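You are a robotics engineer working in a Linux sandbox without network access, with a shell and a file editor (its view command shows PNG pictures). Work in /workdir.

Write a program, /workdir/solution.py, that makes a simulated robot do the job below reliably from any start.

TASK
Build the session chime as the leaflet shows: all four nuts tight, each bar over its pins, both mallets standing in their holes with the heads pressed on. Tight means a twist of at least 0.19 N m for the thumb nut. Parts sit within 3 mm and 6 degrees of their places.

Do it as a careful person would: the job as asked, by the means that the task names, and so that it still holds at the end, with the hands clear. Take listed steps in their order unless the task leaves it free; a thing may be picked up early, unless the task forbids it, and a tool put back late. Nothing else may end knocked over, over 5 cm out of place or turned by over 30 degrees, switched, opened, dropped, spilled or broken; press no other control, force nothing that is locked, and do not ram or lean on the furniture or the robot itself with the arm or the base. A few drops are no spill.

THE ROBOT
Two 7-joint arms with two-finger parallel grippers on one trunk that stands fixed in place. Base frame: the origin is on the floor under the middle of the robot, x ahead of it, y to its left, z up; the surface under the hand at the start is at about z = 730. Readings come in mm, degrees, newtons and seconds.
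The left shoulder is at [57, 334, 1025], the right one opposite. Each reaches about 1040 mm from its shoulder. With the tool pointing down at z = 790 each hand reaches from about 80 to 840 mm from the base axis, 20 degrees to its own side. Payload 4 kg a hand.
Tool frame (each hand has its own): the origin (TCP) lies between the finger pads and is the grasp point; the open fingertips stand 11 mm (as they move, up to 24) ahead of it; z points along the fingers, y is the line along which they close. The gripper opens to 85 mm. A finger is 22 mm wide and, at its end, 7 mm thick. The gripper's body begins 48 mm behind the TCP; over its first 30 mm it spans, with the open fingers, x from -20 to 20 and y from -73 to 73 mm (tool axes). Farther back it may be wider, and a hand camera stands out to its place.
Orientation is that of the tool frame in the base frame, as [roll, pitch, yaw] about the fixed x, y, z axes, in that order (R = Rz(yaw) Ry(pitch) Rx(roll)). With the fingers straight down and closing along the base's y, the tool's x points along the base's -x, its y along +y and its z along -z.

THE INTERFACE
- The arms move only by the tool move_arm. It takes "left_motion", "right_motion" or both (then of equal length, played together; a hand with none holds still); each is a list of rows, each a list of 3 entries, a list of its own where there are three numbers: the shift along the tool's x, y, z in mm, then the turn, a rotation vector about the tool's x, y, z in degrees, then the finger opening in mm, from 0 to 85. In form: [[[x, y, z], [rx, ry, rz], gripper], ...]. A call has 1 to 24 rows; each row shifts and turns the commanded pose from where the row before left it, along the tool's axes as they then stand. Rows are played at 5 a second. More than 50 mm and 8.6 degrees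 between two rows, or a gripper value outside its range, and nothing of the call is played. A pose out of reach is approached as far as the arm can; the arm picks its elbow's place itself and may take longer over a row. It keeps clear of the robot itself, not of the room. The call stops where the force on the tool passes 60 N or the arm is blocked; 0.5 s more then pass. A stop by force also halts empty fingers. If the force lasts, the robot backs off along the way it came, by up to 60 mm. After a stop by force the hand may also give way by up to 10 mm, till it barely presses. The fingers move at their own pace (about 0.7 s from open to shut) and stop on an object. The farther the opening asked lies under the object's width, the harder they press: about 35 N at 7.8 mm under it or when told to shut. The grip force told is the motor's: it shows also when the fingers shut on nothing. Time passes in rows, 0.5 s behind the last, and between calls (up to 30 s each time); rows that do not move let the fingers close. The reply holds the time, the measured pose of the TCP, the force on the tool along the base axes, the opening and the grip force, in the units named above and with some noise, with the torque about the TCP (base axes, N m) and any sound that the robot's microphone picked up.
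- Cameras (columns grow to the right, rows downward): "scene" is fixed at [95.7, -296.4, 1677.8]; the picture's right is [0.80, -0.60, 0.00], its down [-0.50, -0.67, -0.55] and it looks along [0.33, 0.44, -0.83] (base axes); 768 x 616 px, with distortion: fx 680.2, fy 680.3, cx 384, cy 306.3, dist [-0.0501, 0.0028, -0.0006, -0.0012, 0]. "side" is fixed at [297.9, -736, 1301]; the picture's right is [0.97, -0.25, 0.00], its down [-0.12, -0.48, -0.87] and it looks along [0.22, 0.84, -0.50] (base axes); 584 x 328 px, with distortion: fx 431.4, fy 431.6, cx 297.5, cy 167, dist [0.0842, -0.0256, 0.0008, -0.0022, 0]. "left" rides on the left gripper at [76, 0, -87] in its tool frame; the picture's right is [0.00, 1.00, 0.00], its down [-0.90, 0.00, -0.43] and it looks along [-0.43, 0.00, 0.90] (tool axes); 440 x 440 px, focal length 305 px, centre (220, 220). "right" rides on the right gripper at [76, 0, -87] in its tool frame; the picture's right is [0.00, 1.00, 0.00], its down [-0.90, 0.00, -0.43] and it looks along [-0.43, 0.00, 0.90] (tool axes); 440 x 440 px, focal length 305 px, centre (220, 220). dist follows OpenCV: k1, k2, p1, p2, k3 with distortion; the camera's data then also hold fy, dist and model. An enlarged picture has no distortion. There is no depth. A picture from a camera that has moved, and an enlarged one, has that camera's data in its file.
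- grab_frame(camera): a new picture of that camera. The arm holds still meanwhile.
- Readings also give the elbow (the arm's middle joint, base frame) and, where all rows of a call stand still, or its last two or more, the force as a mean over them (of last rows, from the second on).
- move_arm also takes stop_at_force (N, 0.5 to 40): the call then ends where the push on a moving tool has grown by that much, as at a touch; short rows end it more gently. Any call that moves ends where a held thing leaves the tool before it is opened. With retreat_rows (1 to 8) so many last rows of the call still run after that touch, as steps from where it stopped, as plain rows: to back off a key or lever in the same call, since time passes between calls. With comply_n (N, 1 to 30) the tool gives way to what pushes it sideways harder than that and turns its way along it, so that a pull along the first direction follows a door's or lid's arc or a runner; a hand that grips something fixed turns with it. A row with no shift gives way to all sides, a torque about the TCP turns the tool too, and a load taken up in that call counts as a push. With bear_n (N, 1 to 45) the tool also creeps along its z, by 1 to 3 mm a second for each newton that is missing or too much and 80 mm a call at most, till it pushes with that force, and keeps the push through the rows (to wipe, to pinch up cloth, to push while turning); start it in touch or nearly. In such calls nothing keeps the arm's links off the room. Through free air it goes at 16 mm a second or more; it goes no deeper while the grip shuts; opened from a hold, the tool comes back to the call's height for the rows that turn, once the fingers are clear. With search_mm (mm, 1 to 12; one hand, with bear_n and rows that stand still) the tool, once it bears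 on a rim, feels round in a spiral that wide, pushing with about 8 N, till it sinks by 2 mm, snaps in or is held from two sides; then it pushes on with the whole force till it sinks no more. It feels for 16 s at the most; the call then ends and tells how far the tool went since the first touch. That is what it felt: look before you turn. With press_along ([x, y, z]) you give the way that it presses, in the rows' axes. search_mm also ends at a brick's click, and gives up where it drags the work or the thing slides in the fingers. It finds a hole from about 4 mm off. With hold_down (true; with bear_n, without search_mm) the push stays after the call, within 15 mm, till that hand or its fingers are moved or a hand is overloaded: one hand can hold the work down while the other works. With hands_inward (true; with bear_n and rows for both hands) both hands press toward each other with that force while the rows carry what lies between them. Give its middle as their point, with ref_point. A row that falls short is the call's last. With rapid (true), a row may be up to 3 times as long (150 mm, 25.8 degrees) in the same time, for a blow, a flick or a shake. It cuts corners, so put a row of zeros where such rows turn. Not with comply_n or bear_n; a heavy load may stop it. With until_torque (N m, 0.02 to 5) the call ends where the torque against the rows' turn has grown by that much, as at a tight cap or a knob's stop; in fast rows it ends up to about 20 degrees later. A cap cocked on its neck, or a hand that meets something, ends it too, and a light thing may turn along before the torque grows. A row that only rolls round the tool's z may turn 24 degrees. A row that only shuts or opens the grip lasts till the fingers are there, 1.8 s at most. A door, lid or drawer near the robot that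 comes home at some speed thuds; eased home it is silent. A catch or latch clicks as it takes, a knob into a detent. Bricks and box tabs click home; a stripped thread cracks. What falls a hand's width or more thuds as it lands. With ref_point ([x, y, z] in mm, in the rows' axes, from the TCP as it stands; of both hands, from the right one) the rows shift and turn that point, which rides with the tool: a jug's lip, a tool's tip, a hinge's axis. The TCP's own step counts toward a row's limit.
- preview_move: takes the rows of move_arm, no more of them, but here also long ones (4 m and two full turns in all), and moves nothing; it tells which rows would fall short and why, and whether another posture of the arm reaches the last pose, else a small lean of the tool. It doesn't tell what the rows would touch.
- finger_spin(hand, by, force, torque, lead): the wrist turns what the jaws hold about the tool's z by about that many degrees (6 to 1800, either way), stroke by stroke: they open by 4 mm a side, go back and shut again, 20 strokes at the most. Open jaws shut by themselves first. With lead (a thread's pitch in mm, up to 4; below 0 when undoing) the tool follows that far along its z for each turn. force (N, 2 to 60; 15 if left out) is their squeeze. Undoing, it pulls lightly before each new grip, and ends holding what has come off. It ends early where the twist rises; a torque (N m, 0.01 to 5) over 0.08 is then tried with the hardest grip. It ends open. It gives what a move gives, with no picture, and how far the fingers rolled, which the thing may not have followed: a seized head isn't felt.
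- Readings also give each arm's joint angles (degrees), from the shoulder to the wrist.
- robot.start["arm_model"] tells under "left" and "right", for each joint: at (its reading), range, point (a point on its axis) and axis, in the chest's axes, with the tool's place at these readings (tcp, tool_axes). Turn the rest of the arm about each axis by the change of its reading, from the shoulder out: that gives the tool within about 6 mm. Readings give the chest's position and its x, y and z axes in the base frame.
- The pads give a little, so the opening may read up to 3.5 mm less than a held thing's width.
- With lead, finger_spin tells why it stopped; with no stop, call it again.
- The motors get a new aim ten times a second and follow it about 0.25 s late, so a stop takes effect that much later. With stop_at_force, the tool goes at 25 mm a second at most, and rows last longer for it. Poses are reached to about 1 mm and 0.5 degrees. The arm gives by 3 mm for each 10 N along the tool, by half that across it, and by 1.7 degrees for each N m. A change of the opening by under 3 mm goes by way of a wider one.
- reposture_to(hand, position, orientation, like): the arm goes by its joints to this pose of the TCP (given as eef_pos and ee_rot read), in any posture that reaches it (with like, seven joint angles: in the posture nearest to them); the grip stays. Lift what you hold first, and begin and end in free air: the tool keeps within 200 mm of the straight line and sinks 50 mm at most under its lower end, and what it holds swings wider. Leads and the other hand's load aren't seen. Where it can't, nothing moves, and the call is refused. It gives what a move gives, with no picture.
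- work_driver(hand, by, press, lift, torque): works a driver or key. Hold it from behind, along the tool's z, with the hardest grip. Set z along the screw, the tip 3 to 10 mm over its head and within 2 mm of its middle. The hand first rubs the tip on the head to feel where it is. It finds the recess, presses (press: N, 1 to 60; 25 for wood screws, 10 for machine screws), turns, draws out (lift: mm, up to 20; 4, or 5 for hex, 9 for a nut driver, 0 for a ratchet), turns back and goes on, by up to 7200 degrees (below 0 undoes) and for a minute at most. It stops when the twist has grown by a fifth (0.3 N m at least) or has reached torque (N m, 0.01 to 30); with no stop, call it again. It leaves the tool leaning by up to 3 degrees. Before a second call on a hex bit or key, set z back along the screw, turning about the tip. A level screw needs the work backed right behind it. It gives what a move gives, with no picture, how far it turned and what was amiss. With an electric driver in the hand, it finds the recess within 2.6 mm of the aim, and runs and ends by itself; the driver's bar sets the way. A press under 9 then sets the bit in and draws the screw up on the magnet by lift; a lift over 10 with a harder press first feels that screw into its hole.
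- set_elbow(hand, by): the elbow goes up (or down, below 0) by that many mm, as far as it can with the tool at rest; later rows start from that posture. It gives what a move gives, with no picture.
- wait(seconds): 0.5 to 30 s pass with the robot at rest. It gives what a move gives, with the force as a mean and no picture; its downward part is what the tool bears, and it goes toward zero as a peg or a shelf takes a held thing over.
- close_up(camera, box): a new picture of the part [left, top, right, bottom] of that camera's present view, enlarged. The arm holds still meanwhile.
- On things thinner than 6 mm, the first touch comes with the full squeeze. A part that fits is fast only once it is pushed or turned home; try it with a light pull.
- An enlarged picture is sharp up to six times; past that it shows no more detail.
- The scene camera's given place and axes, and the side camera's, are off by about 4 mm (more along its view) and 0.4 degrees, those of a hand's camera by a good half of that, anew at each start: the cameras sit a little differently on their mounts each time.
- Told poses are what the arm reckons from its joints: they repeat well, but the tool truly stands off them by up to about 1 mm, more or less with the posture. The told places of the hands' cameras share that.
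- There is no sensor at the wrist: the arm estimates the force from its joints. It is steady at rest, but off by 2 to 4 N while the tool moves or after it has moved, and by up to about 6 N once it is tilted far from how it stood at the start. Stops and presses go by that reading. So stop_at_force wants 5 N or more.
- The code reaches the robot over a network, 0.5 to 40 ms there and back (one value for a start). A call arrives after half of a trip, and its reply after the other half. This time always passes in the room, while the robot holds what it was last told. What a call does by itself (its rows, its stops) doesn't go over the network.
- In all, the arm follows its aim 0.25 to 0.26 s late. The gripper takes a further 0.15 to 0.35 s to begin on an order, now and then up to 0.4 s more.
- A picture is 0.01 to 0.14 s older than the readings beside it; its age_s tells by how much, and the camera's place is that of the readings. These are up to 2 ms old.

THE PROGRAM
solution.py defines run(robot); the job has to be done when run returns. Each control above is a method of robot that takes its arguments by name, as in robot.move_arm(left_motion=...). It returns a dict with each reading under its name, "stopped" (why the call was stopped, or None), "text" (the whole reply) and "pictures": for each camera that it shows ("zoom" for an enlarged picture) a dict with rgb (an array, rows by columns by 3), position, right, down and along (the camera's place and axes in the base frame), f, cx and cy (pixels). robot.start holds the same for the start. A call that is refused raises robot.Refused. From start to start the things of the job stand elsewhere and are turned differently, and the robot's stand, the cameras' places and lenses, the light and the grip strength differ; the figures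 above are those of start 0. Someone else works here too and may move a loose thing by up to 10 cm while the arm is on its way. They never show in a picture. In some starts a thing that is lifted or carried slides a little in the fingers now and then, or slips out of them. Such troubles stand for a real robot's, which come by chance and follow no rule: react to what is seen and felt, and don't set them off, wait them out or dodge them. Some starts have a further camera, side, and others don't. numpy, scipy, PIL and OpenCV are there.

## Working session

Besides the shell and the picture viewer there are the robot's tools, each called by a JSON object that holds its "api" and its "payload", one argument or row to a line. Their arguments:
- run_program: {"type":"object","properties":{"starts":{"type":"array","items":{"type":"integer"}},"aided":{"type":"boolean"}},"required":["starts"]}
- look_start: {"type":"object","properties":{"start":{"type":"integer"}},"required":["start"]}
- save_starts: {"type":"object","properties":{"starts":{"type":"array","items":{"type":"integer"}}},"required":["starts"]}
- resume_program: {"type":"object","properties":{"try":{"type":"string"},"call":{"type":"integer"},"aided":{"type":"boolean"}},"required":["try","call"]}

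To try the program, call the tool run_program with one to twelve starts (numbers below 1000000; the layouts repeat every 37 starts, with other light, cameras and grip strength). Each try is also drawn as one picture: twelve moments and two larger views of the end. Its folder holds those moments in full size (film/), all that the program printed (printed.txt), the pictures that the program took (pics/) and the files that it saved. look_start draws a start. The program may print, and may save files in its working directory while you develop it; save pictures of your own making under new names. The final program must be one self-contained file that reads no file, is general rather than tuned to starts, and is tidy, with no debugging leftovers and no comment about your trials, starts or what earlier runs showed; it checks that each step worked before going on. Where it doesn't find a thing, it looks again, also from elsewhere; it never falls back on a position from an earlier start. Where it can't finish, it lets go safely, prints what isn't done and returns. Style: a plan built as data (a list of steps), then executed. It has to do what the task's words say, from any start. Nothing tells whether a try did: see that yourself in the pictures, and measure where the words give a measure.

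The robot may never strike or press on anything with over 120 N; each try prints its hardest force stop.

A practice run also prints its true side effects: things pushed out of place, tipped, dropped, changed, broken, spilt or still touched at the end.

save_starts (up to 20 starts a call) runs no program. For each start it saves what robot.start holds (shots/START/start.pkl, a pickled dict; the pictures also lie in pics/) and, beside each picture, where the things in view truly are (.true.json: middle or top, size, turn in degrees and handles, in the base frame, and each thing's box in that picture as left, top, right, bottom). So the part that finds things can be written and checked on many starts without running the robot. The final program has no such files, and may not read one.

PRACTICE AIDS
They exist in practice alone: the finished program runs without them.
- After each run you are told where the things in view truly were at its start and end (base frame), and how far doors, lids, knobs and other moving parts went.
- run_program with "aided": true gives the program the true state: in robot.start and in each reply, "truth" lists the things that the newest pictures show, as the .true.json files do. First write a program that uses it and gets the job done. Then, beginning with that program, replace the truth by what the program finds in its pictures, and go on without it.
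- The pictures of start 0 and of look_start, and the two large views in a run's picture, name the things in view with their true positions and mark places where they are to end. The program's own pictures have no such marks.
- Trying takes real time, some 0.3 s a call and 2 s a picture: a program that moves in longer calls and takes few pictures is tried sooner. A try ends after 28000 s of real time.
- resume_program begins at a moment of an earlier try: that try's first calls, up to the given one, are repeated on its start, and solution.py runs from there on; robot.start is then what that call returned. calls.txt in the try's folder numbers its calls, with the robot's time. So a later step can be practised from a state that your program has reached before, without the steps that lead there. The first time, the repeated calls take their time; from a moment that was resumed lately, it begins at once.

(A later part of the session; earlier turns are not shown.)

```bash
# ---------------------------------------------------------------- the work

class Load:
    """A part in a hand, with its pose in the tool's frame."""

    def __init__(self, arm, kind, held):
        self.arm, self.kind, self.held = arm, kind, held

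    @property
    def pose(self):
        return self.arm.pose @ self.held

    def in_hand(self):
        return self.kind.grip - 5 < self.arm.width < self.kind.grip + 7


NUT_TORQUE, NUT_PITCH, NUT_TURN = 0.28, 1.0, 2150.0
# Where a part does not go in at once, it is tried a little beside: along, across and turned.
PROBES = [(0, 0, 0), (0, 0, 0), (1.6, 0, 0), (-1.6, 0, 0), (0, 1.6, 0), (0, -1.6, 0), (0, 0, 0.6), (0, 0, -0.6)]


class Builder(Bench):
    def __init__(self, robot):
        super().__init__(robot)
        self.missing = []

    def carry_out(self, step, tries=12):
        trouble = None
        for _ in range(tries):
            try:
                if trouble:
                    trouble, last = None, trouble
                    self.recover(step, last)
                if not self.load:
                    self.restock(step.kind)
                    self.pick_up(self.choose_grip(step))
                if self.goal_for(self.load, step)[0] is None:
                    self.set_down(step)
                    continue
                self.place(step)
                return True
            except Trouble as new:
                note(f"{step.title}: {new}")
                trouble = new
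        return False

    def recover(self, step, trouble):
        load = self.load
        if load and not load.in_hand():
            self.missing.append((load.kind, load.pose[:3, 3]))
            self.load = None
        elif isinstance(trouble, BoxMoved):
            self.find_box_again(load.arm)
        elif load and load.kind is not STICK:
            self.set_down(step)

    def restock(self, kind):
        """Looks for the parts that were lost, and for one of this kind if none is known."""
        if not self.missing and all(part.kind is not kind for part in self.loose):
            self.missing.append((kind, self.box.pose[:3, 3]))
        while self.missing:
            self.search(*self.missing.pop())

    # Choosing

    def goal_for(self, load, step):
        """The pose in which the load can be put on its seat as it is held, or None; and the cost."""
        if step.kind is NUT and (np.hypot(*load.held[:2, 3]) > 1.8 or angle_between(load.held[:3, 2], -UP) > 3):
            return None, np.inf
        return placing(load.arm, step.kind, load.held, self.box.pose @ step.seat, step.hover, self.obstacles(load.arm))

    def detour(self, grip):
        """The cost of putting the part down again to take it with a better grip."""
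        kind = grip.part.kind
        if kind is not STICK and laying(kind, grip.held, True) is not None:
            return 45
        upside_down = kind.round and grip.part.pose[2, 2] < -0.5
        return 90 if upside_down and laying(kind, grip.held, False) is not None else np.inf

    def choose_grip(self, step):
        goal = apply(self.box.pose, step.seat[:3, 3])
        parts = [part for part in self.loose if part.kind is step.kind]
        options = [(cost + 0.02 * np.linalg.norm(part.middle - goal), (arm, part, R, offset))
                   for part in parts for arm in self.arms for cost, R, offset in approaches(arm, part)]
        obstacles = functools.lru_cache(None)(self.obstacles)

        def extra_cost(option, bound):
            grip = Grip(*option)
            cost = grip.cost()
            if cost < bound:
                cost += crowding(room(grip.tool, grip.opening, obstacles(grip.arm, grip.part)))
            if cost < bound:
                cost += min(self.goal_for(Load(grip.arm, step.kind, grip.held), step)[1], self.detour(grip))
            return cost

        option, cost = cheapest(options, extra_cost)
        if option is None:
            raise Trouble(f"no {step.kind.name} can be gripped")
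        grip = Grip(*option)
        log("GRIP", step.title, grip.arm.name, show(grip.part.pose), "cost %.0f tilt %.0f roll %.0f skew %.0f bite %.1f off %.0f of %d" % (cost, angle_between(grip.tool[:3, 2], -UP), grip.roll, grip.skew, grip.bite, option[3], len(options)))
        return grip

    # Picking up

    def sight(self, arm, part, reach):
        """Measures a loose part from close by."""
        view = arm.look(apply(part.pose, part.kind.corners), reach + 5)
        dump(view, "sight", (part.kind.name, part.pose))
        pose, share = match([view], part, reach, 1.0, self.solids(part))
        log("sight %.2f" % share, show(inv(part.pose) @ pose))
        if share < 0.5:
            self.loose.remove(part)
            self.missing.append((part.kind, part.middle))
            arm.go(backed(arm.aim, part.kind.depth + 10))
            raise Trouble(f"the {part.kind.name} is not where it was")
        part.pose = pose

    def pick_up(self, grip):
        arm, part, kind = grip.arm, grip.part, grip.part.kind
        self.travel(arm, backed(grip.tool, kind.depth + LOOK_OVER), grip.opening)
        self.sight(arm, part, 8)
        standoff = kind.depth + 14
        arm.go(backed(part.pose @ grip.relative, standoff), step=20)
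        self.sight(arm, part, 3)
        tool = part.pose @ grip.relative
        arm.settle(backed(tool, standoff), [(0, 0, 20)], 0.45 if kind is NUT else 0.9)
        if arm.feel(standoff * tool[:3, 2], step=3):
            short = (tool[:3, 3] - arm.position) @ tool[:3, 2]
            arm.go(backed(arm.aim, 1.2 if short < 2.5 else standoff))
            if short >= 2.5:
                raise Trouble("the fingers met something on the way in")
        self.sight(arm, part, 2)
        held = inv(arm.pose) @ part.pose @ grip.relative @ grip.held
        arm.grip(0)
        self.loose.remove(part)
        self.load = Load(arm, kind, held)
        if not self.load.in_hand():
            arm.grip(grip.opening)
            arm.go(backed(arm.aim, standoff))
            raise Trouble("the fingers did not close on the part")
        arm.go(shifted(arm.aim, 12 * UP), step=4)
        arm.go(shifted(arm.aim, (LIFT - 12) * UP), step=12)
        self.measure_load(roll=grip.roll, slide=6 + 0.3 * grip.skew)

    def measure_load(self, also=(), roll=0.0, slide=5.0):
        """Finds how the part lies in the hand now; the picture also shows the given points."""
        load = self.load
        if not load.in_hand():
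            raise Trouble("the part slipped out")
        view = load.arm.look(np.vstack([apply(load.pose, load.kind.corners), *also]), 12)
        dump(view, "held", (load.kind.name, load.held))
        # The part can slide and swivel between the pads, so it is fitted in the frame of their middle.
        pads = view.tool @ frame((0, 0, fingertip(load.kind.grip) - load.kind.band / 2))
        attitude = inv(pads) @ view.tool @ load.held
        model = turned(load.kind.edges, attitude)
        for spans, step, loose in (((slide, 0, 3, roll, 4, 0), 1.0, (0.5 + slide / 10, 0.5, 0.6, 0.6 + roll, 0.7, 0.6)),
                                   ((24, 0, 12, 0, 24, 0), 2.5, (8, 0.5, 5, 1.5 + roll, 8, 0.6))):
            pose, share = fit([view], model, pads, spans, step, loose)
            log("held %.2f" % share, show(inv(pads) @ pose), "H", show(inv(view.tool) @ pose @ attitude)[0])
            if share > 0.6:
                load.held = inv(view.tool) @ pose @ attitude
                return view
        raise Trouble("cannot tell how the part lies in the hand")

    # Putting down

    def let_go(self):
        arm, kind = self.load.arm, self.load.kind
        self.load = None
        arm.grip(kind.grip + (12 if kind.round else 5))
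        arm.go(backed(arm.aim, kind.depth + 8), step=8)
        arm.go(backed(arm.aim, LOOK_OVER - 8), opening=45)

    def set_down(self, step):
        """Puts the load on a bare spot from which it can be taken to its seat with a better grip."""
        load, kind = self.load, self.load.kind
        arm, obstacles = load.arm, self.obstacles(load.arm)
        upright = laying(kind, load.held, True) is not None
        laid = laying(kind, load.held, upright)
        if laid is None:
            raise Trouble("the part cannot be put down as it is held")
        above = lambda point, height, yaw=0: frame(point + height * UP, tool_rotation(yaw))
        goal = apply(self.box.pose, step.seat[:3, 3])
        takers = [other for other in self.arms if other.reaches(above(goal, 80))] or [self.nearest_arm(goal)]
        spots = self.bare[(np.round(self.bare[:, :2] / CELL) % 15 == 0).all(1)] * (1, 1, 0)
        options = [(np.linalg.norm((spot - arm.position)[:2]) + 0.3 * np.linalg.norm((spot - goal)[:2]) + abs(turn),
                    flat(*spot, arm.twist(arm.pose) + arm.azimuth(spot) + turn) @ laid)
                   for spot in spots
                   if spot[0] > 310 and abs(spot[1]) < 400 and any(other.reaches(above(spot, TABLE + 100), 25) for other in takers)
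                   for turn in range(-150, 181, 30)]

        def extra_cost(tool, bound):
            part = Part(kind, tool @ load.held)
            regrips = [above(part.middle, 20, heading(part.pose[:, 0]) + turn) for turn in (0, 180)]
            fine = (within_range(arm, tool, shifted(tool, LIFT * UP))
                    and gap(part.solid, obstacles, 70) > (32 if upright else 65)
                    and all(gap(posed(regrip, hand_solid(45)), obstacles) > 12 for regrip in regrips)
                    and room(tool, kind.grip + 12, obstacles) > 4
                    and apply(part.pose, kind.corners)[:, 0].min() > 260)
            return 4 * posture_cost(arm, tool) if fine else np.inf

        tool, _ = cheapest(options, extra_cost)
        if tool is None:
            raise Trouble("no free spot on the table")
        log("SET DOWN", show(tool @ load.held), "upright" if upright else "on its side")
        self.travel(arm, shifted(tool, 22 * UP))
        arm.feel(-26 * UP, 6)
        if not load.in_hand():
            raise Trouble("the part slipped out")
        axis = UP if upright else unit(load.pose[:3, 2] * (1, 1, 0))
        middle = vec(*Part(kind, load.pose).middle[:2], TABLE + (kind.height if upright else kind.width) / 2)
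        self.loose.append(Part(kind, frame(middle + kind.height / 2 * axis, rot(swing(load.pose[:3, 2], axis)) @ load.pose[:3, :3])))
        self.let_go()

    def seat_now(self, step, view):
        """The seat's pose as this picture shows it."""
        hidden = posed(self.load.pose, step.kind.solid)
        if step.kind is not HEAD:
            return self.box_in(view, hidden) @ step.seat
        foot = self.box.pose @ step.seat @ frame((0, 0, TENON - HEAD_HEIGHT - STICK_LENGTH + HOLE_DEPTH))
        standing = frame((0, 0, STICK_LENGTH - HOLE_DEPTH))
        pose, share = fit([view], turned(stick_edges, standing), foot, (2, 2, 0, 2, 2, 0), 0.8, (1, 1, 0.25, 1.2, 1.2, 0),
                          np.vstack([hidden, self.box.solid]))
        log("stick %.2f" % share, show(inv(foot) @ pose), "top", show(inv(foot @ standing) @ pose @ standing)[0])
        if share < 0.5:
            raise BoxMoved("the stick is not where it was")
        return frame(apply(pose @ standing, (0, 0, -TENON)) + HEAD_HEIGHT * UP, self.box.pose[:3, :3])

    def place(self, step):
        load, kind = self.load, step.kind
        arm = load.arm
        goal = self.goal_for(load, step)[0]
        turn = inv(self.box.pose @ step.seat) @ goal
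        self.travel(arm, shifted(goal @ inv(load.held), step.hover * UP))
        for along, across, yaw in PROBES[:6 if kind.round else None]:
            place = apply(goal, corners((-20, 20), (-20, 20), (-kind.height - (45 if kind is HEAD else 0),)))
            view = self.measure_load([place])
            goal = self.seat_now(step, view) @ turn
            if self.goal_for(load, step)[0] is None:
                raise Trouble("the part has slid too far in the fingers")
            tool = goal @ flat(along, across, 0, yaw) @ inv(load.held)
            arm.settle(shifted(tool, (step.entry + 3) * UP), apply(load.held, kind.mouths))
            if self.insert(step, tool):
                break
            arm.go(shifted(arm.aim, (tool[2, 3] + step.hover - arm.aim[2, 3]) * UP), step=8)
        else:
            raise Trouble("the part does not go onto its seat")
        if kind is NUT:
            self.tighten(arm)
        self.let_go()
        self.inspect(arm, step, goal)

    def insert(self, step, tool):
        """Lowers the part till it rests; True if it went in."""
        arm, kind = self.load.arm, step.kind
        rest = {NUT: step.entry - 2, HEAD: step.entry - 6}.get(kind, 0.0)
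        arm.feel((tool[2, 3] + rest - 5 - arm.aim[2, 3]) * UP, step=1.2 if kind in (NUT, HEAD) else 2.0)
        if not self.load.in_hand():
            raise Trouble("the part slipped out")
        left = arm.position[2] - tool[2, 3] - rest
        log("INSERT left %.1f" % left, (arm.position - tool[:3, 3])[:2].round(2))
        if left > (1.5 if kind is NUT else 3.0):
            return False
        if kind is HEAD:
            arm.play([arm.aim] * 12, bear_n=16, press_along=(-UP @ arm.aim[:3, :3]).tolist())
            log("PRESS left %.1f" % (arm.position[2] - tool[2, 3]), arm.text[-400:])
        return True

    def tighten(self, arm):
        """Runs the nut down till the twist has risen."""
        turned = 0.0
        while turned < 2 * NUT_TURN:
            arm.call("finger_spin", by=900, force=20, torque=NUT_TORQUE, lead=NUT_PITCH)
            turned += abs(arm.reply["fingers rolled"])
            if arm.stopped:
                break
        log("SPIN", turned, arm.stopped)
        arm.opening = arm.width

    def inspect(self, arm, step, goal):
        """Checks that the part sits in its place."""
        kind = step.kind
        view = arm.look(apply(goal, kind.corners), 10)
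        dump(view, "placed", (kind.name, goal))
        pose, share = fit([view], kind.edges, goal, (3, 3, 3 if kind.round else 0, 0, 0, 0), 1.0,
                          (2, 2, 2, 1.5, 1.5, 0 if kind.round else 1), self.solids())
        off = inv(goal) @ pose
        log("PLACED", step.title, "%.2f" % share, show(off))
        if share < 0.45:
            self.missing.append((kind, goal[:3, 3]))
            raise Trouble("the part does not sit in its place")
        self.fitted[step.title] = kind, step.seat


def run(robot):
    robot = Counted(robot)
    builder = Builder(robot)
    for arm in builder.arms:
        arm.reposture(arm.ready)
    builder.survey()
    for step in make_plan(builder.box.pose):
        if not builder.carry_out(step):
            note("not done:", step.title)
            break
    for arm in builder.arms:
        builder.park(arm)
    finish(builder)
'''
open(p,'w').write(head+body)

p='/workdir/src/a_core.py'; s=open(p).read()
s=s.replace('''def note(*words):''','''class BoxMoved(Trouble):
    """The box is not where it was last seen."""


def note(*words):''')
s=s.replace('''        self.bias = np.zeros(3)
''','''        self.ready = frame((500, 334 * self.side, 1080), tool_rotation(0))
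        self.rest = frame((715, 420 * self.side, 1285), tool_rotation(0, lean(0, 60)))
        self.bias = np.zeros(3)
''')
s=s.replace('''    def posture(self, pose):''','''    def correct(self, error):
        """Takes a measured error out of the arm's readings."""
        self.bias = self.bias + error
        self.pose, self.aim = shifted(self.pose, -error), shifted(self.aim, -error)

    def resting(self):
        return np.linalg.norm(self.position - self.rest[:3, 3]) < 15

    def posture(self, pose):''')
open(p,'w').write(s)

p='/workdir/src/e_plan.py'; s=open(p).read()
s=s.replace('''    """The option with the least cost, where the extra part of it is dear to work out; and that cost."""''','''    """The option with the least cost, and that cost. The extra part of it is worked out only as far as it can matter."""''')
s=s.replace("total = cost + extra_cost(option)","total = cost + extra_cost(option, least - cost)")
s=s.replace("cheapest(options, lambda pose: 0.5","cheapest(options, lambda pose, _: 0.5")
open(p,'w').write(s)

p='/workdir/src/dev.py'; s=open(p).read()
s=s.replace("'j7 %.0f'%arm.joints[6]","'j',np.round(arm.joints).astype(int).tolist(),'tw %.0f'%arm.twist(arm.pose)")
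s+='''def dump_state(b):
    pickle.dump(dict(box=b.box.pose,loose=[(p.kind.name,p.pose) for p in b.loose],fixtures=b.fixtures,clutter=b.clutter,bare=b.bare[::7].astype('f4')),open('state.pkl','wb'))
def dump_locate(views,kind,place,hidden):
    pickle.dump(dict(n=len(views),kind=kind.name,place=place,hidden=hidden),open(f'l{_N[0]:04d}.pkl','wb'))
'''
open(p,'w').write(s)
E
cd /workdir; ./mk x_none; python3 t14.py 2>&1 | cut -c1-260
```

```text
Traceback (most recent call last):
  File "/workdir/t14.py", line 9, in <module>
    calib(run);parts,C=find_parts(V,WORK_AREA,KIT,posed(B,BOX.solid))
    ~~~~~^^^^^
  File "/workdir/t9.py", line 5, in calib
    fit_mount(f.arm,f,[v for v in loads(run,'box')+loads(run,'survey') if v.arm is f.arm],B)
    ~~~~~~~~~^^^^^^^^^^^^^^^^^^^^^^^^^^^^^^^^^^^^^^^^^^^^^^^^^^^^^^^^^^^^^^^^^^^^^^^^^^^^^^^
  File "lib", line 804, in fit_mount
TypeError: cannot unpack non-iterable View object
```

```bash
cd /workdir; ls; wc -l src/*; cat mk; cat src/a_core.py
```

```text
__pycache__
ba.py
cal.pkl
dv.py
exp0.py
m2.py
mk
mon.txt
mont.py
pics
pk.py
runs
shots
solution.py
src
src_v1
start0
t1.py
t10.py
t11.py
t12.py
t13.py
t14.py
t15.py
t16.py
t17.py
t2.py
t3.py
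t4.py
t5.py
t6.py
t7.py
t8.py
t9.py
topv.py
tr.py
v
  355 src/a_core.py
  270 src/b_vision.py
  209 src/c_parts.py
  219 src/d_find.py
   33 src/dev.py
  181 src/e_plan.py
  540 src/f_job.py
   24 src/x_collect.py
   21 src/x_fast.py
    1 src/x_none.py
  123 src/x_try.py
 1976 total
#!/bin/bash
cd /workdir; cat src/[a-w]_*.py src/dev.py src/$1.py > solution.py && python3 -m py_compile solution.py
"""Builds the session chime: rails, thumb nuts, bars, mallet sticks and heads.

Lengths are in mm, angles in degrees, poses are 4 x 4 matrices in the base frame.
"""
import functools
import itertools
import math
from collections import namedtuple

import cv2
import numpy as np
from scipy import ndimage, optimize
from scipy.spatial.transform import Rotation


class Trouble(Exception):
    """A step did not work out; it may be tried again."""


class BoxMoved(Trouble):
    """The box is not where it was last seen."""


def note(*words):
    print(*words)


# ---------------------------------------------------------------- geometry

def vec(*values):
    return np.array(values, float)


UP = vec(0, 0, 1)


def unit(v):
    return v / np.maximum(np.linalg.norm(v, axis=-1, keepdims=True), 1e-9)


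def rot(vector):
    return cv2.Rodrigues(np.radians(np.asarray(vector, float)))[0]


def rotvec(R):
    return Rotation.from_matrix(R).as_rotvec(degrees=True)


def frame(position=(0, 0, 0), R=np.eye(3)):
    T = np.eye(4)
    T[:3, :3], T[:3, 3] = R, position
    return T


def flat(x, y, z, yaw=0.0):
    return frame((x, y, z), rot((0, 0, yaw)))


def inv(T):
    return frame(-T[:3, :3].T @ T[:3, 3], T[:3, :3].T)


def apply(T, points):
    return np.asarray(points, float) @ T[:3, :3].T + T[:3, 3]


def shifted(T, shift):
    return frame(T[:3, 3] + shift, T[:3, :3])


def heading(v):
    return math.degrees(math.atan2(v[1], v[0]))


def direction(angle):
    return vec(math.cos(math.radians(angle)), math.sin(math.radians(angle)), 0)


def wrap(angle, period=360.0):
    return (angle + period / 2) % period - period / 2


def angle_between(a, b):
    return np.degrees(np.arccos(np.clip(unit(a) @ unit(b), -1, 1)))


def swing(a, b):
    """The shortest turn that takes direction a to direction b, as a rotation vector."""
    return unit(np.cross(a, b)) * angle_between(a, b)


def tool_rotation(yaw, tilt=(0, 0, 0)):
    """Fingers down with the camera toward yaw, then tilted by a level rotation vector."""
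    return rot(tilt) @ rot((0, 0, yaw)) @ np.diag([1.0, -1.0, -1.0])


def yaw_and_tilt(R):
    tilt = swing(-UP, R[:, 2])
    return heading((rot(tilt).T @ R)[:, 0]), tilt


def lean(toward, angle):
    """The tilt that swings the fingers from straight down toward a heading."""
    return angle * direction(toward - 90)


# ---------------------------------------------------------------- blocks
# Solids are arrays with one row for each block: its middle, half sizes and rotation.

NOTHING = np.empty((0, 15))


def corners(xs, ys, zs):
    return np.array(list(itertools.product(xs, ys, zs)), float)


def block(xs, ys, zs):
    ends = np.array([xs, ys, zs], float)
    return np.r_[ends.mean(1), np.abs(ends[:, 1] - ends[:, 0]) / 2, np.eye(3).ravel()][None]


def posed(pose, blocks):
    turned = pose[:3, :3] @ blocks[:, 6:].reshape(-1, 3, 3)
    return np.hstack([apply(pose, blocks[:, :3]), blocks[:, 3:6], turned.reshape(-1, 9)])


def block_corners(blocks, margin=0.0):
    signs = corners((-1, 1), (-1, 1), (-1, 1))
    return blocks[:, None, :3] + np.einsum("nij,nkj->nki", blocks[:, 6:].reshape(-1, 3, 3),
                                           signs * (blocks[:, None, 3:6] + margin))


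def gap(these, those, enough=40.0):
    """A lower bound of the distance between two solids, negative where they overlap."""
    spread = lambda b: np.einsum("nij,nj->ni", np.abs(b[:, 6:].reshape(-1, 3, 3)), b[:, 3:6])
    apart = np.abs(these[:, None, :3] - those[:, :3]) - spread(these)[:, None] - spread(those)
    i, k = np.nonzero(apart.max(-1) < enough)
    if not len(i):
        return enough
    a, b = these[i], those[k]
    A, B, offset = a[:, 6:].reshape(-1, 3, 3), b[:, 6:].reshape(-1, 3, 3), b[:, :3] - a[:, :3]
    across = np.abs(A.transpose(0, 2, 1) @ B)
    on_a = np.abs(np.einsum("nij,ni->nj", A, offset)) - a[:, 3:6] - np.einsum("nij,nj->ni", across, b[:, 3:6])
    on_b = np.abs(np.einsum("nij,ni->nj", B, offset)) - b[:, 3:6] - np.einsum("nij,ni->nj", across, a[:, 3:6])
    return min(enough, np.hstack([on_a, on_b, apart[i, k]]).max(1).min())


def shaded(points, eye, blocks):
    """Which of the points a block hides from the eye."""
    middle, size = points.mean(0), np.ptp(points, axis=0).max() + 150
    blocks = blocks[np.linalg.norm(blocks[:, :3] - middle, axis=1) - np.linalg.norm(blocks[:, 3:6], axis=1) < size]
    R, half = blocks[:, 6:].reshape(-1, 3, 3), blocks[:, 3:6] - 0.4
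    start = np.einsum("nij,pni->pnj", R, points[:, None] - blocks[:, :3])
    way = np.einsum("nij,pi->pnj", R, eye - points) + 1e-9
    a, b = (-half - start) / way, (half - start) / way
    return (np.maximum(np.minimum(a, b).max(-1), 0.012) < np.maximum(a, b).min(-1)).any(1)


# ---------------------------------------------------------------- arms

ROW_SHIFT, ROW_TURN, CALL_ROWS = 40.0, 8.3, 24
UPPER_ARM, FOREARM, WRIST_TO_TCP = 421.0, 314.5, 309.5
NEAREST, ARM_SPAN, STEEPEST = 265.0, 728.0, 82.0

# stretch: from shoulder to wrist. rise: of the upper arm. bend and twist: of the last two joints.
Posture = namedtuple("Posture", "stretch rise bend twist elbow")


def fingertip(opening):
    """How far the fingertips stand ahead of the TCP."""
    return 24.0 - 57.0 * (0.998 - np.sqrt(1 - (opening / 114.0 - 0.087) ** 2))


class Arm:
    def __init__(self, robot, name):
        self.robot, self.name = robot, name
        start = robot.start
        model = start["arm_model"][name]
        chest = frame(start["chest position"], np.array(start["chest axes"]).T)
        self.shoulder = apply(chest, model["point"][1])
        self.side = 1 if name == "left" else -1
        self.ready = frame((500, 334 * self.side, 1080), tool_rotation(0))
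        self.rest = frame((715, 420 * self.side, 1285), tool_rotation(0, lean(0, 60)))
        self.bias = np.zeros(3)
        self.read(start)
        self.aim = self.pose.copy()
        self.opening = 85.0
        self.told_mount = inv(self.pose) @ camera_frame(start["pictures"][name])
        self.focal = start["pictures"][name]["f"]
        self.mount_error = np.eye(4)

    def read(self, reply):
        get = lambda key: np.array(reply[f"{self.name}_{key}"], float)
        self.pose = frame(get("eef_pos") - self.bias,
                          Rotation.from_euler("xyz", get("ee_rot"), degrees=True).as_matrix())
        self.joints, self.force, self.moment = get("joint angles"), get("ft_force"), get("moment")
        self.width, self.elbow = float(get("grip_width")), get("elbow")
        self.stopped, self.text, self.reply = reply["stopped"], reply["text"], reply

    @property
    def position(self):
        return self.pose[:3, 3]

    def correct(self, error):
        """Takes a measured error out of the arm's readings."""
        self.bias = self.bias + error
        self.pose, self.aim = shifted(self.pose, -error), shifted(self.aim, -error)

    def resting(self):
        return np.linalg.norm(self.position - self.rest[:3, 3]) < 15

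    def posture(self, pose):
        """How the arm stands at the pose with its elbow up."""
        wrist = pose[:3, 3] - WRIST_TO_TCP * pose[:3, 2] - self.shoulder
        stretch, out = math.hypot(*wrist), direction(heading(wrist))
        spread = (UPPER_ARM ** 2 + stretch ** 2 - FOREARM ** 2) / (2 * UPPER_ARM * stretch)
        rise = math.asin(wrist[2] / stretch) + math.acos(min(spread, 1))
        elbow = UPPER_ARM * (math.cos(rise) * out + math.sin(rise) * UP)
        x, y, z = (wrist - elbow) @ pose[:3, :3]
        hinge = vec(y, -x, 0) * np.sign(vec(y, -x, 0) @ (vec(-out[1], out[0], 0) @ pose[:3, :3]))
        return Posture(stretch, math.degrees(rise), math.degrees(math.atan2(math.hypot(x, y), z)),
                       math.degrees(math.atan2(hinge[0], -hinge[1])), self.shoulder + elbow)

    def reaches(self, pose, margin=0.0):
        posture = self.posture(pose)
        return NEAREST < posture.stretch < ARM_SPAN - margin and posture.rise < STEEPEST and posture.bend < 110

    def azimuth(self, point):
        return heading(point - self.shoulder)

    def twist(self, pose):
        return self.posture(pose).twist

    def present_twist(self, pose):
        """The twist at a pose on the present way, which may lie past half a turn."""
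        if abs(wrap(self.twist(pose) - self.twist(self.pose))) > 20:
            return self.twist(pose)
        by_joint = -self.side * self.joints[6]
        return by_joint + wrap(self.twist(pose) - by_joint)

    def path(self, start, goal, step=ROW_SHIFT):
        """Poses on the straight line to the goal; the wrist turns through the middle of its range."""
        (yaw0, tilt0), (yaw1, tilt1) = yaw_and_tilt(start[:3, :3]), yaw_and_tilt(goal[:3, :3])
        turn = wrap(yaw1 - yaw0)
        if abs(turn) > 20:
            turn += 360 * round((self.twist(goal) - self.present_twist(start) - turn) / 360)
        shift = goal[:3, 3] - start[:3, 3]
        count = int(np.ceil(max(1e-3, np.linalg.norm(shift) / step,
                                np.hypot(turn, np.linalg.norm(tilt1 - tilt0)) / (ROW_TURN - 0.3))))
        return [frame(start[:3, 3] + s * shift, tool_rotation(yaw0 + s * turn, tilt0 + s * (tilt1 - tilt0)))
                for s in np.arange(1, count + 1) / count]

    def rows(self, poses):
        rows, last = [], self.aim
        for pose in poses:
            step = inv(last) @ pose
            rows.append([step[:3, 3].tolist(), rotvec(step[:3, :3]).tolist(), float(self.opening)])
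            last = pose
        return rows

    def play(self, poses, **options):
        """Sends the poses as rows; False if the motion was stopped on the way."""
        for first in range(0, len(poses), CALL_ROWS):
            part = poses[first:first + CALL_ROWS]
            self.read(self.robot.move_arm(**{f"{self.name}_motion": self.rows(part)}, **options))
            reset = self.stopped or "commanded pose" in self.text or "bear_n" in options
            self.aim = self.pose.copy() if reset else part[-1]
            trace(self, options)
            if self.stopped:
                return False
        return True

    def route(self, goals, step=ROW_SHIFT):
        poses, last = [], self.aim
        for goal in goals:
            poses += self.path(last, goal, step)[:-1] + [goal, goal]
            last = goal
        return poses

    def come_to(self, poses):
        """Plays the poses in free air and lets the hand come to rest at the last."""
        arrived = self.play(poses + [poses[-1]])
        off = inv(poses[-1]) @ self.pose
        distance, turn = np.linalg.norm(off[:3, 3]), rotvec(off[:3, :3])
        if not arrived or distance > 8 or np.linalg.norm(turn) > 3:
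            log("SHORT", self.text)  # dev
            raise Trouble(f"the {self.name} arm did not get there ({self.stopped or 'out of reach'})")
        self.aim = self.aim @ frame((0.9 if distance > 1.2 else 0.4) * off[:3, 3], rot(0.4 * turn))

    def go(self, *goals, opening=None, step=ROW_SHIFT):
        if opening is not None:
            self.opening = opening
        self.come_to(self.route(goals, step))

    def settle(self, goal, points, tolerance=0.45):
        """Goes to the goal and corrects till the points, given in the tool's frame, stand over their places."""
        self.go(goal, step=15)
        for attempt in range(6):
            miss = (apply(goal, points) - apply(self.pose, points))
            turn = rotvec(goal[:3, :3] @ self.pose[:3, :3].T)
            askew = attempt < 3 and abs(turn[2]) > 0.3 and np.linalg.norm(miss[0, :2] - miss[-1, :2]) > 2 * tolerance
            if np.linalg.norm(miss.mean(0)[:2]) < tolerance and not askew:
                return
            aim = frame(self.aim[:3, 3] + 0.8 * miss.mean(0), rot(0.8 * turn[2] * askew * UP) @ self.aim[:3, :3])
            self.come_to([shifted(aim, 2 * UP), aim, aim])

    def feel(self, shift, force=7.0, step=2.0):
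        """Moves slowly by the shift; True if the hand touched something on the way."""
        goal = shifted(self.aim, shift)
        return not self.play(self.route([goal], step), stop_at_force=force)

    def grip(self, opening):
        self.opening = opening
        self.play([self.aim])

    def call(self, control, **arguments):
        self.read(getattr(self.robot, control)(hand=self.name, **arguments))
        self.aim = self.pose.copy()
        trace(self, control)

    def raise_elbow(self):
        top = self.posture(self.pose).elbow
        if np.linalg.norm(top - self.elbow) > 70:
            self.call("set_elbow", by=float(top[2] - self.elbow[2] + 10))

    def reposture(self, pose):
        """Goes to the pose by the joints, into the posture with the elbow up and the wrist unwound."""
        angles = Rotation.from_matrix(pose[:3, :3]).as_euler("xyz", degrees=True)
        self.call("reposture_to", position=(pose[:3, 3] + self.bias).tolist(), orientation=angles.tolist(),
                  like=[0, 20, 0, 80, 0, 80, 0])

    def camera(self, pose=None):
        return (self.pose if pose is None else pose) @ self.told_mount @ self.mount_error

    def look(self, points=None, margin=8.0):
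        """A picture from the hand's camera, enlarged round the points if any are given."""
        box = None
        if points is not None:
            seen = apply(inv(self.camera()), np.atleast_2d(points))
            depth = np.maximum(seen[:, 2:], 20)
            pixels = np.clip(220 + self.focal * seen[:, :2] / depth, 0, 440)
            low, high = pixels.min(0), pixels.max(0)
            half = int(np.clip((high - low).max() / 2 + self.focal * margin / depth.mean(), 37, 220))
            u, v = np.clip(np.round((low + high) / 2).astype(int), half, 440 - half).tolist()
            box = [u - half, v - half, u + half, v + half] if half < 200 else None
        if box:
            picture = self.robot.close_up(camera=self.name, box=box)["pictures"]["zoom"]
        else:
            picture = self.robot.grab_frame(camera=self.name)["pictures"][self.name]
        return View(picture, self)


def camera_frame(picture):
    R = np.column_stack([picture["right"], picture["down"], picture["along"]])
    return frame(picture["position"], Rotation.from_matrix(R).as_matrix())
```

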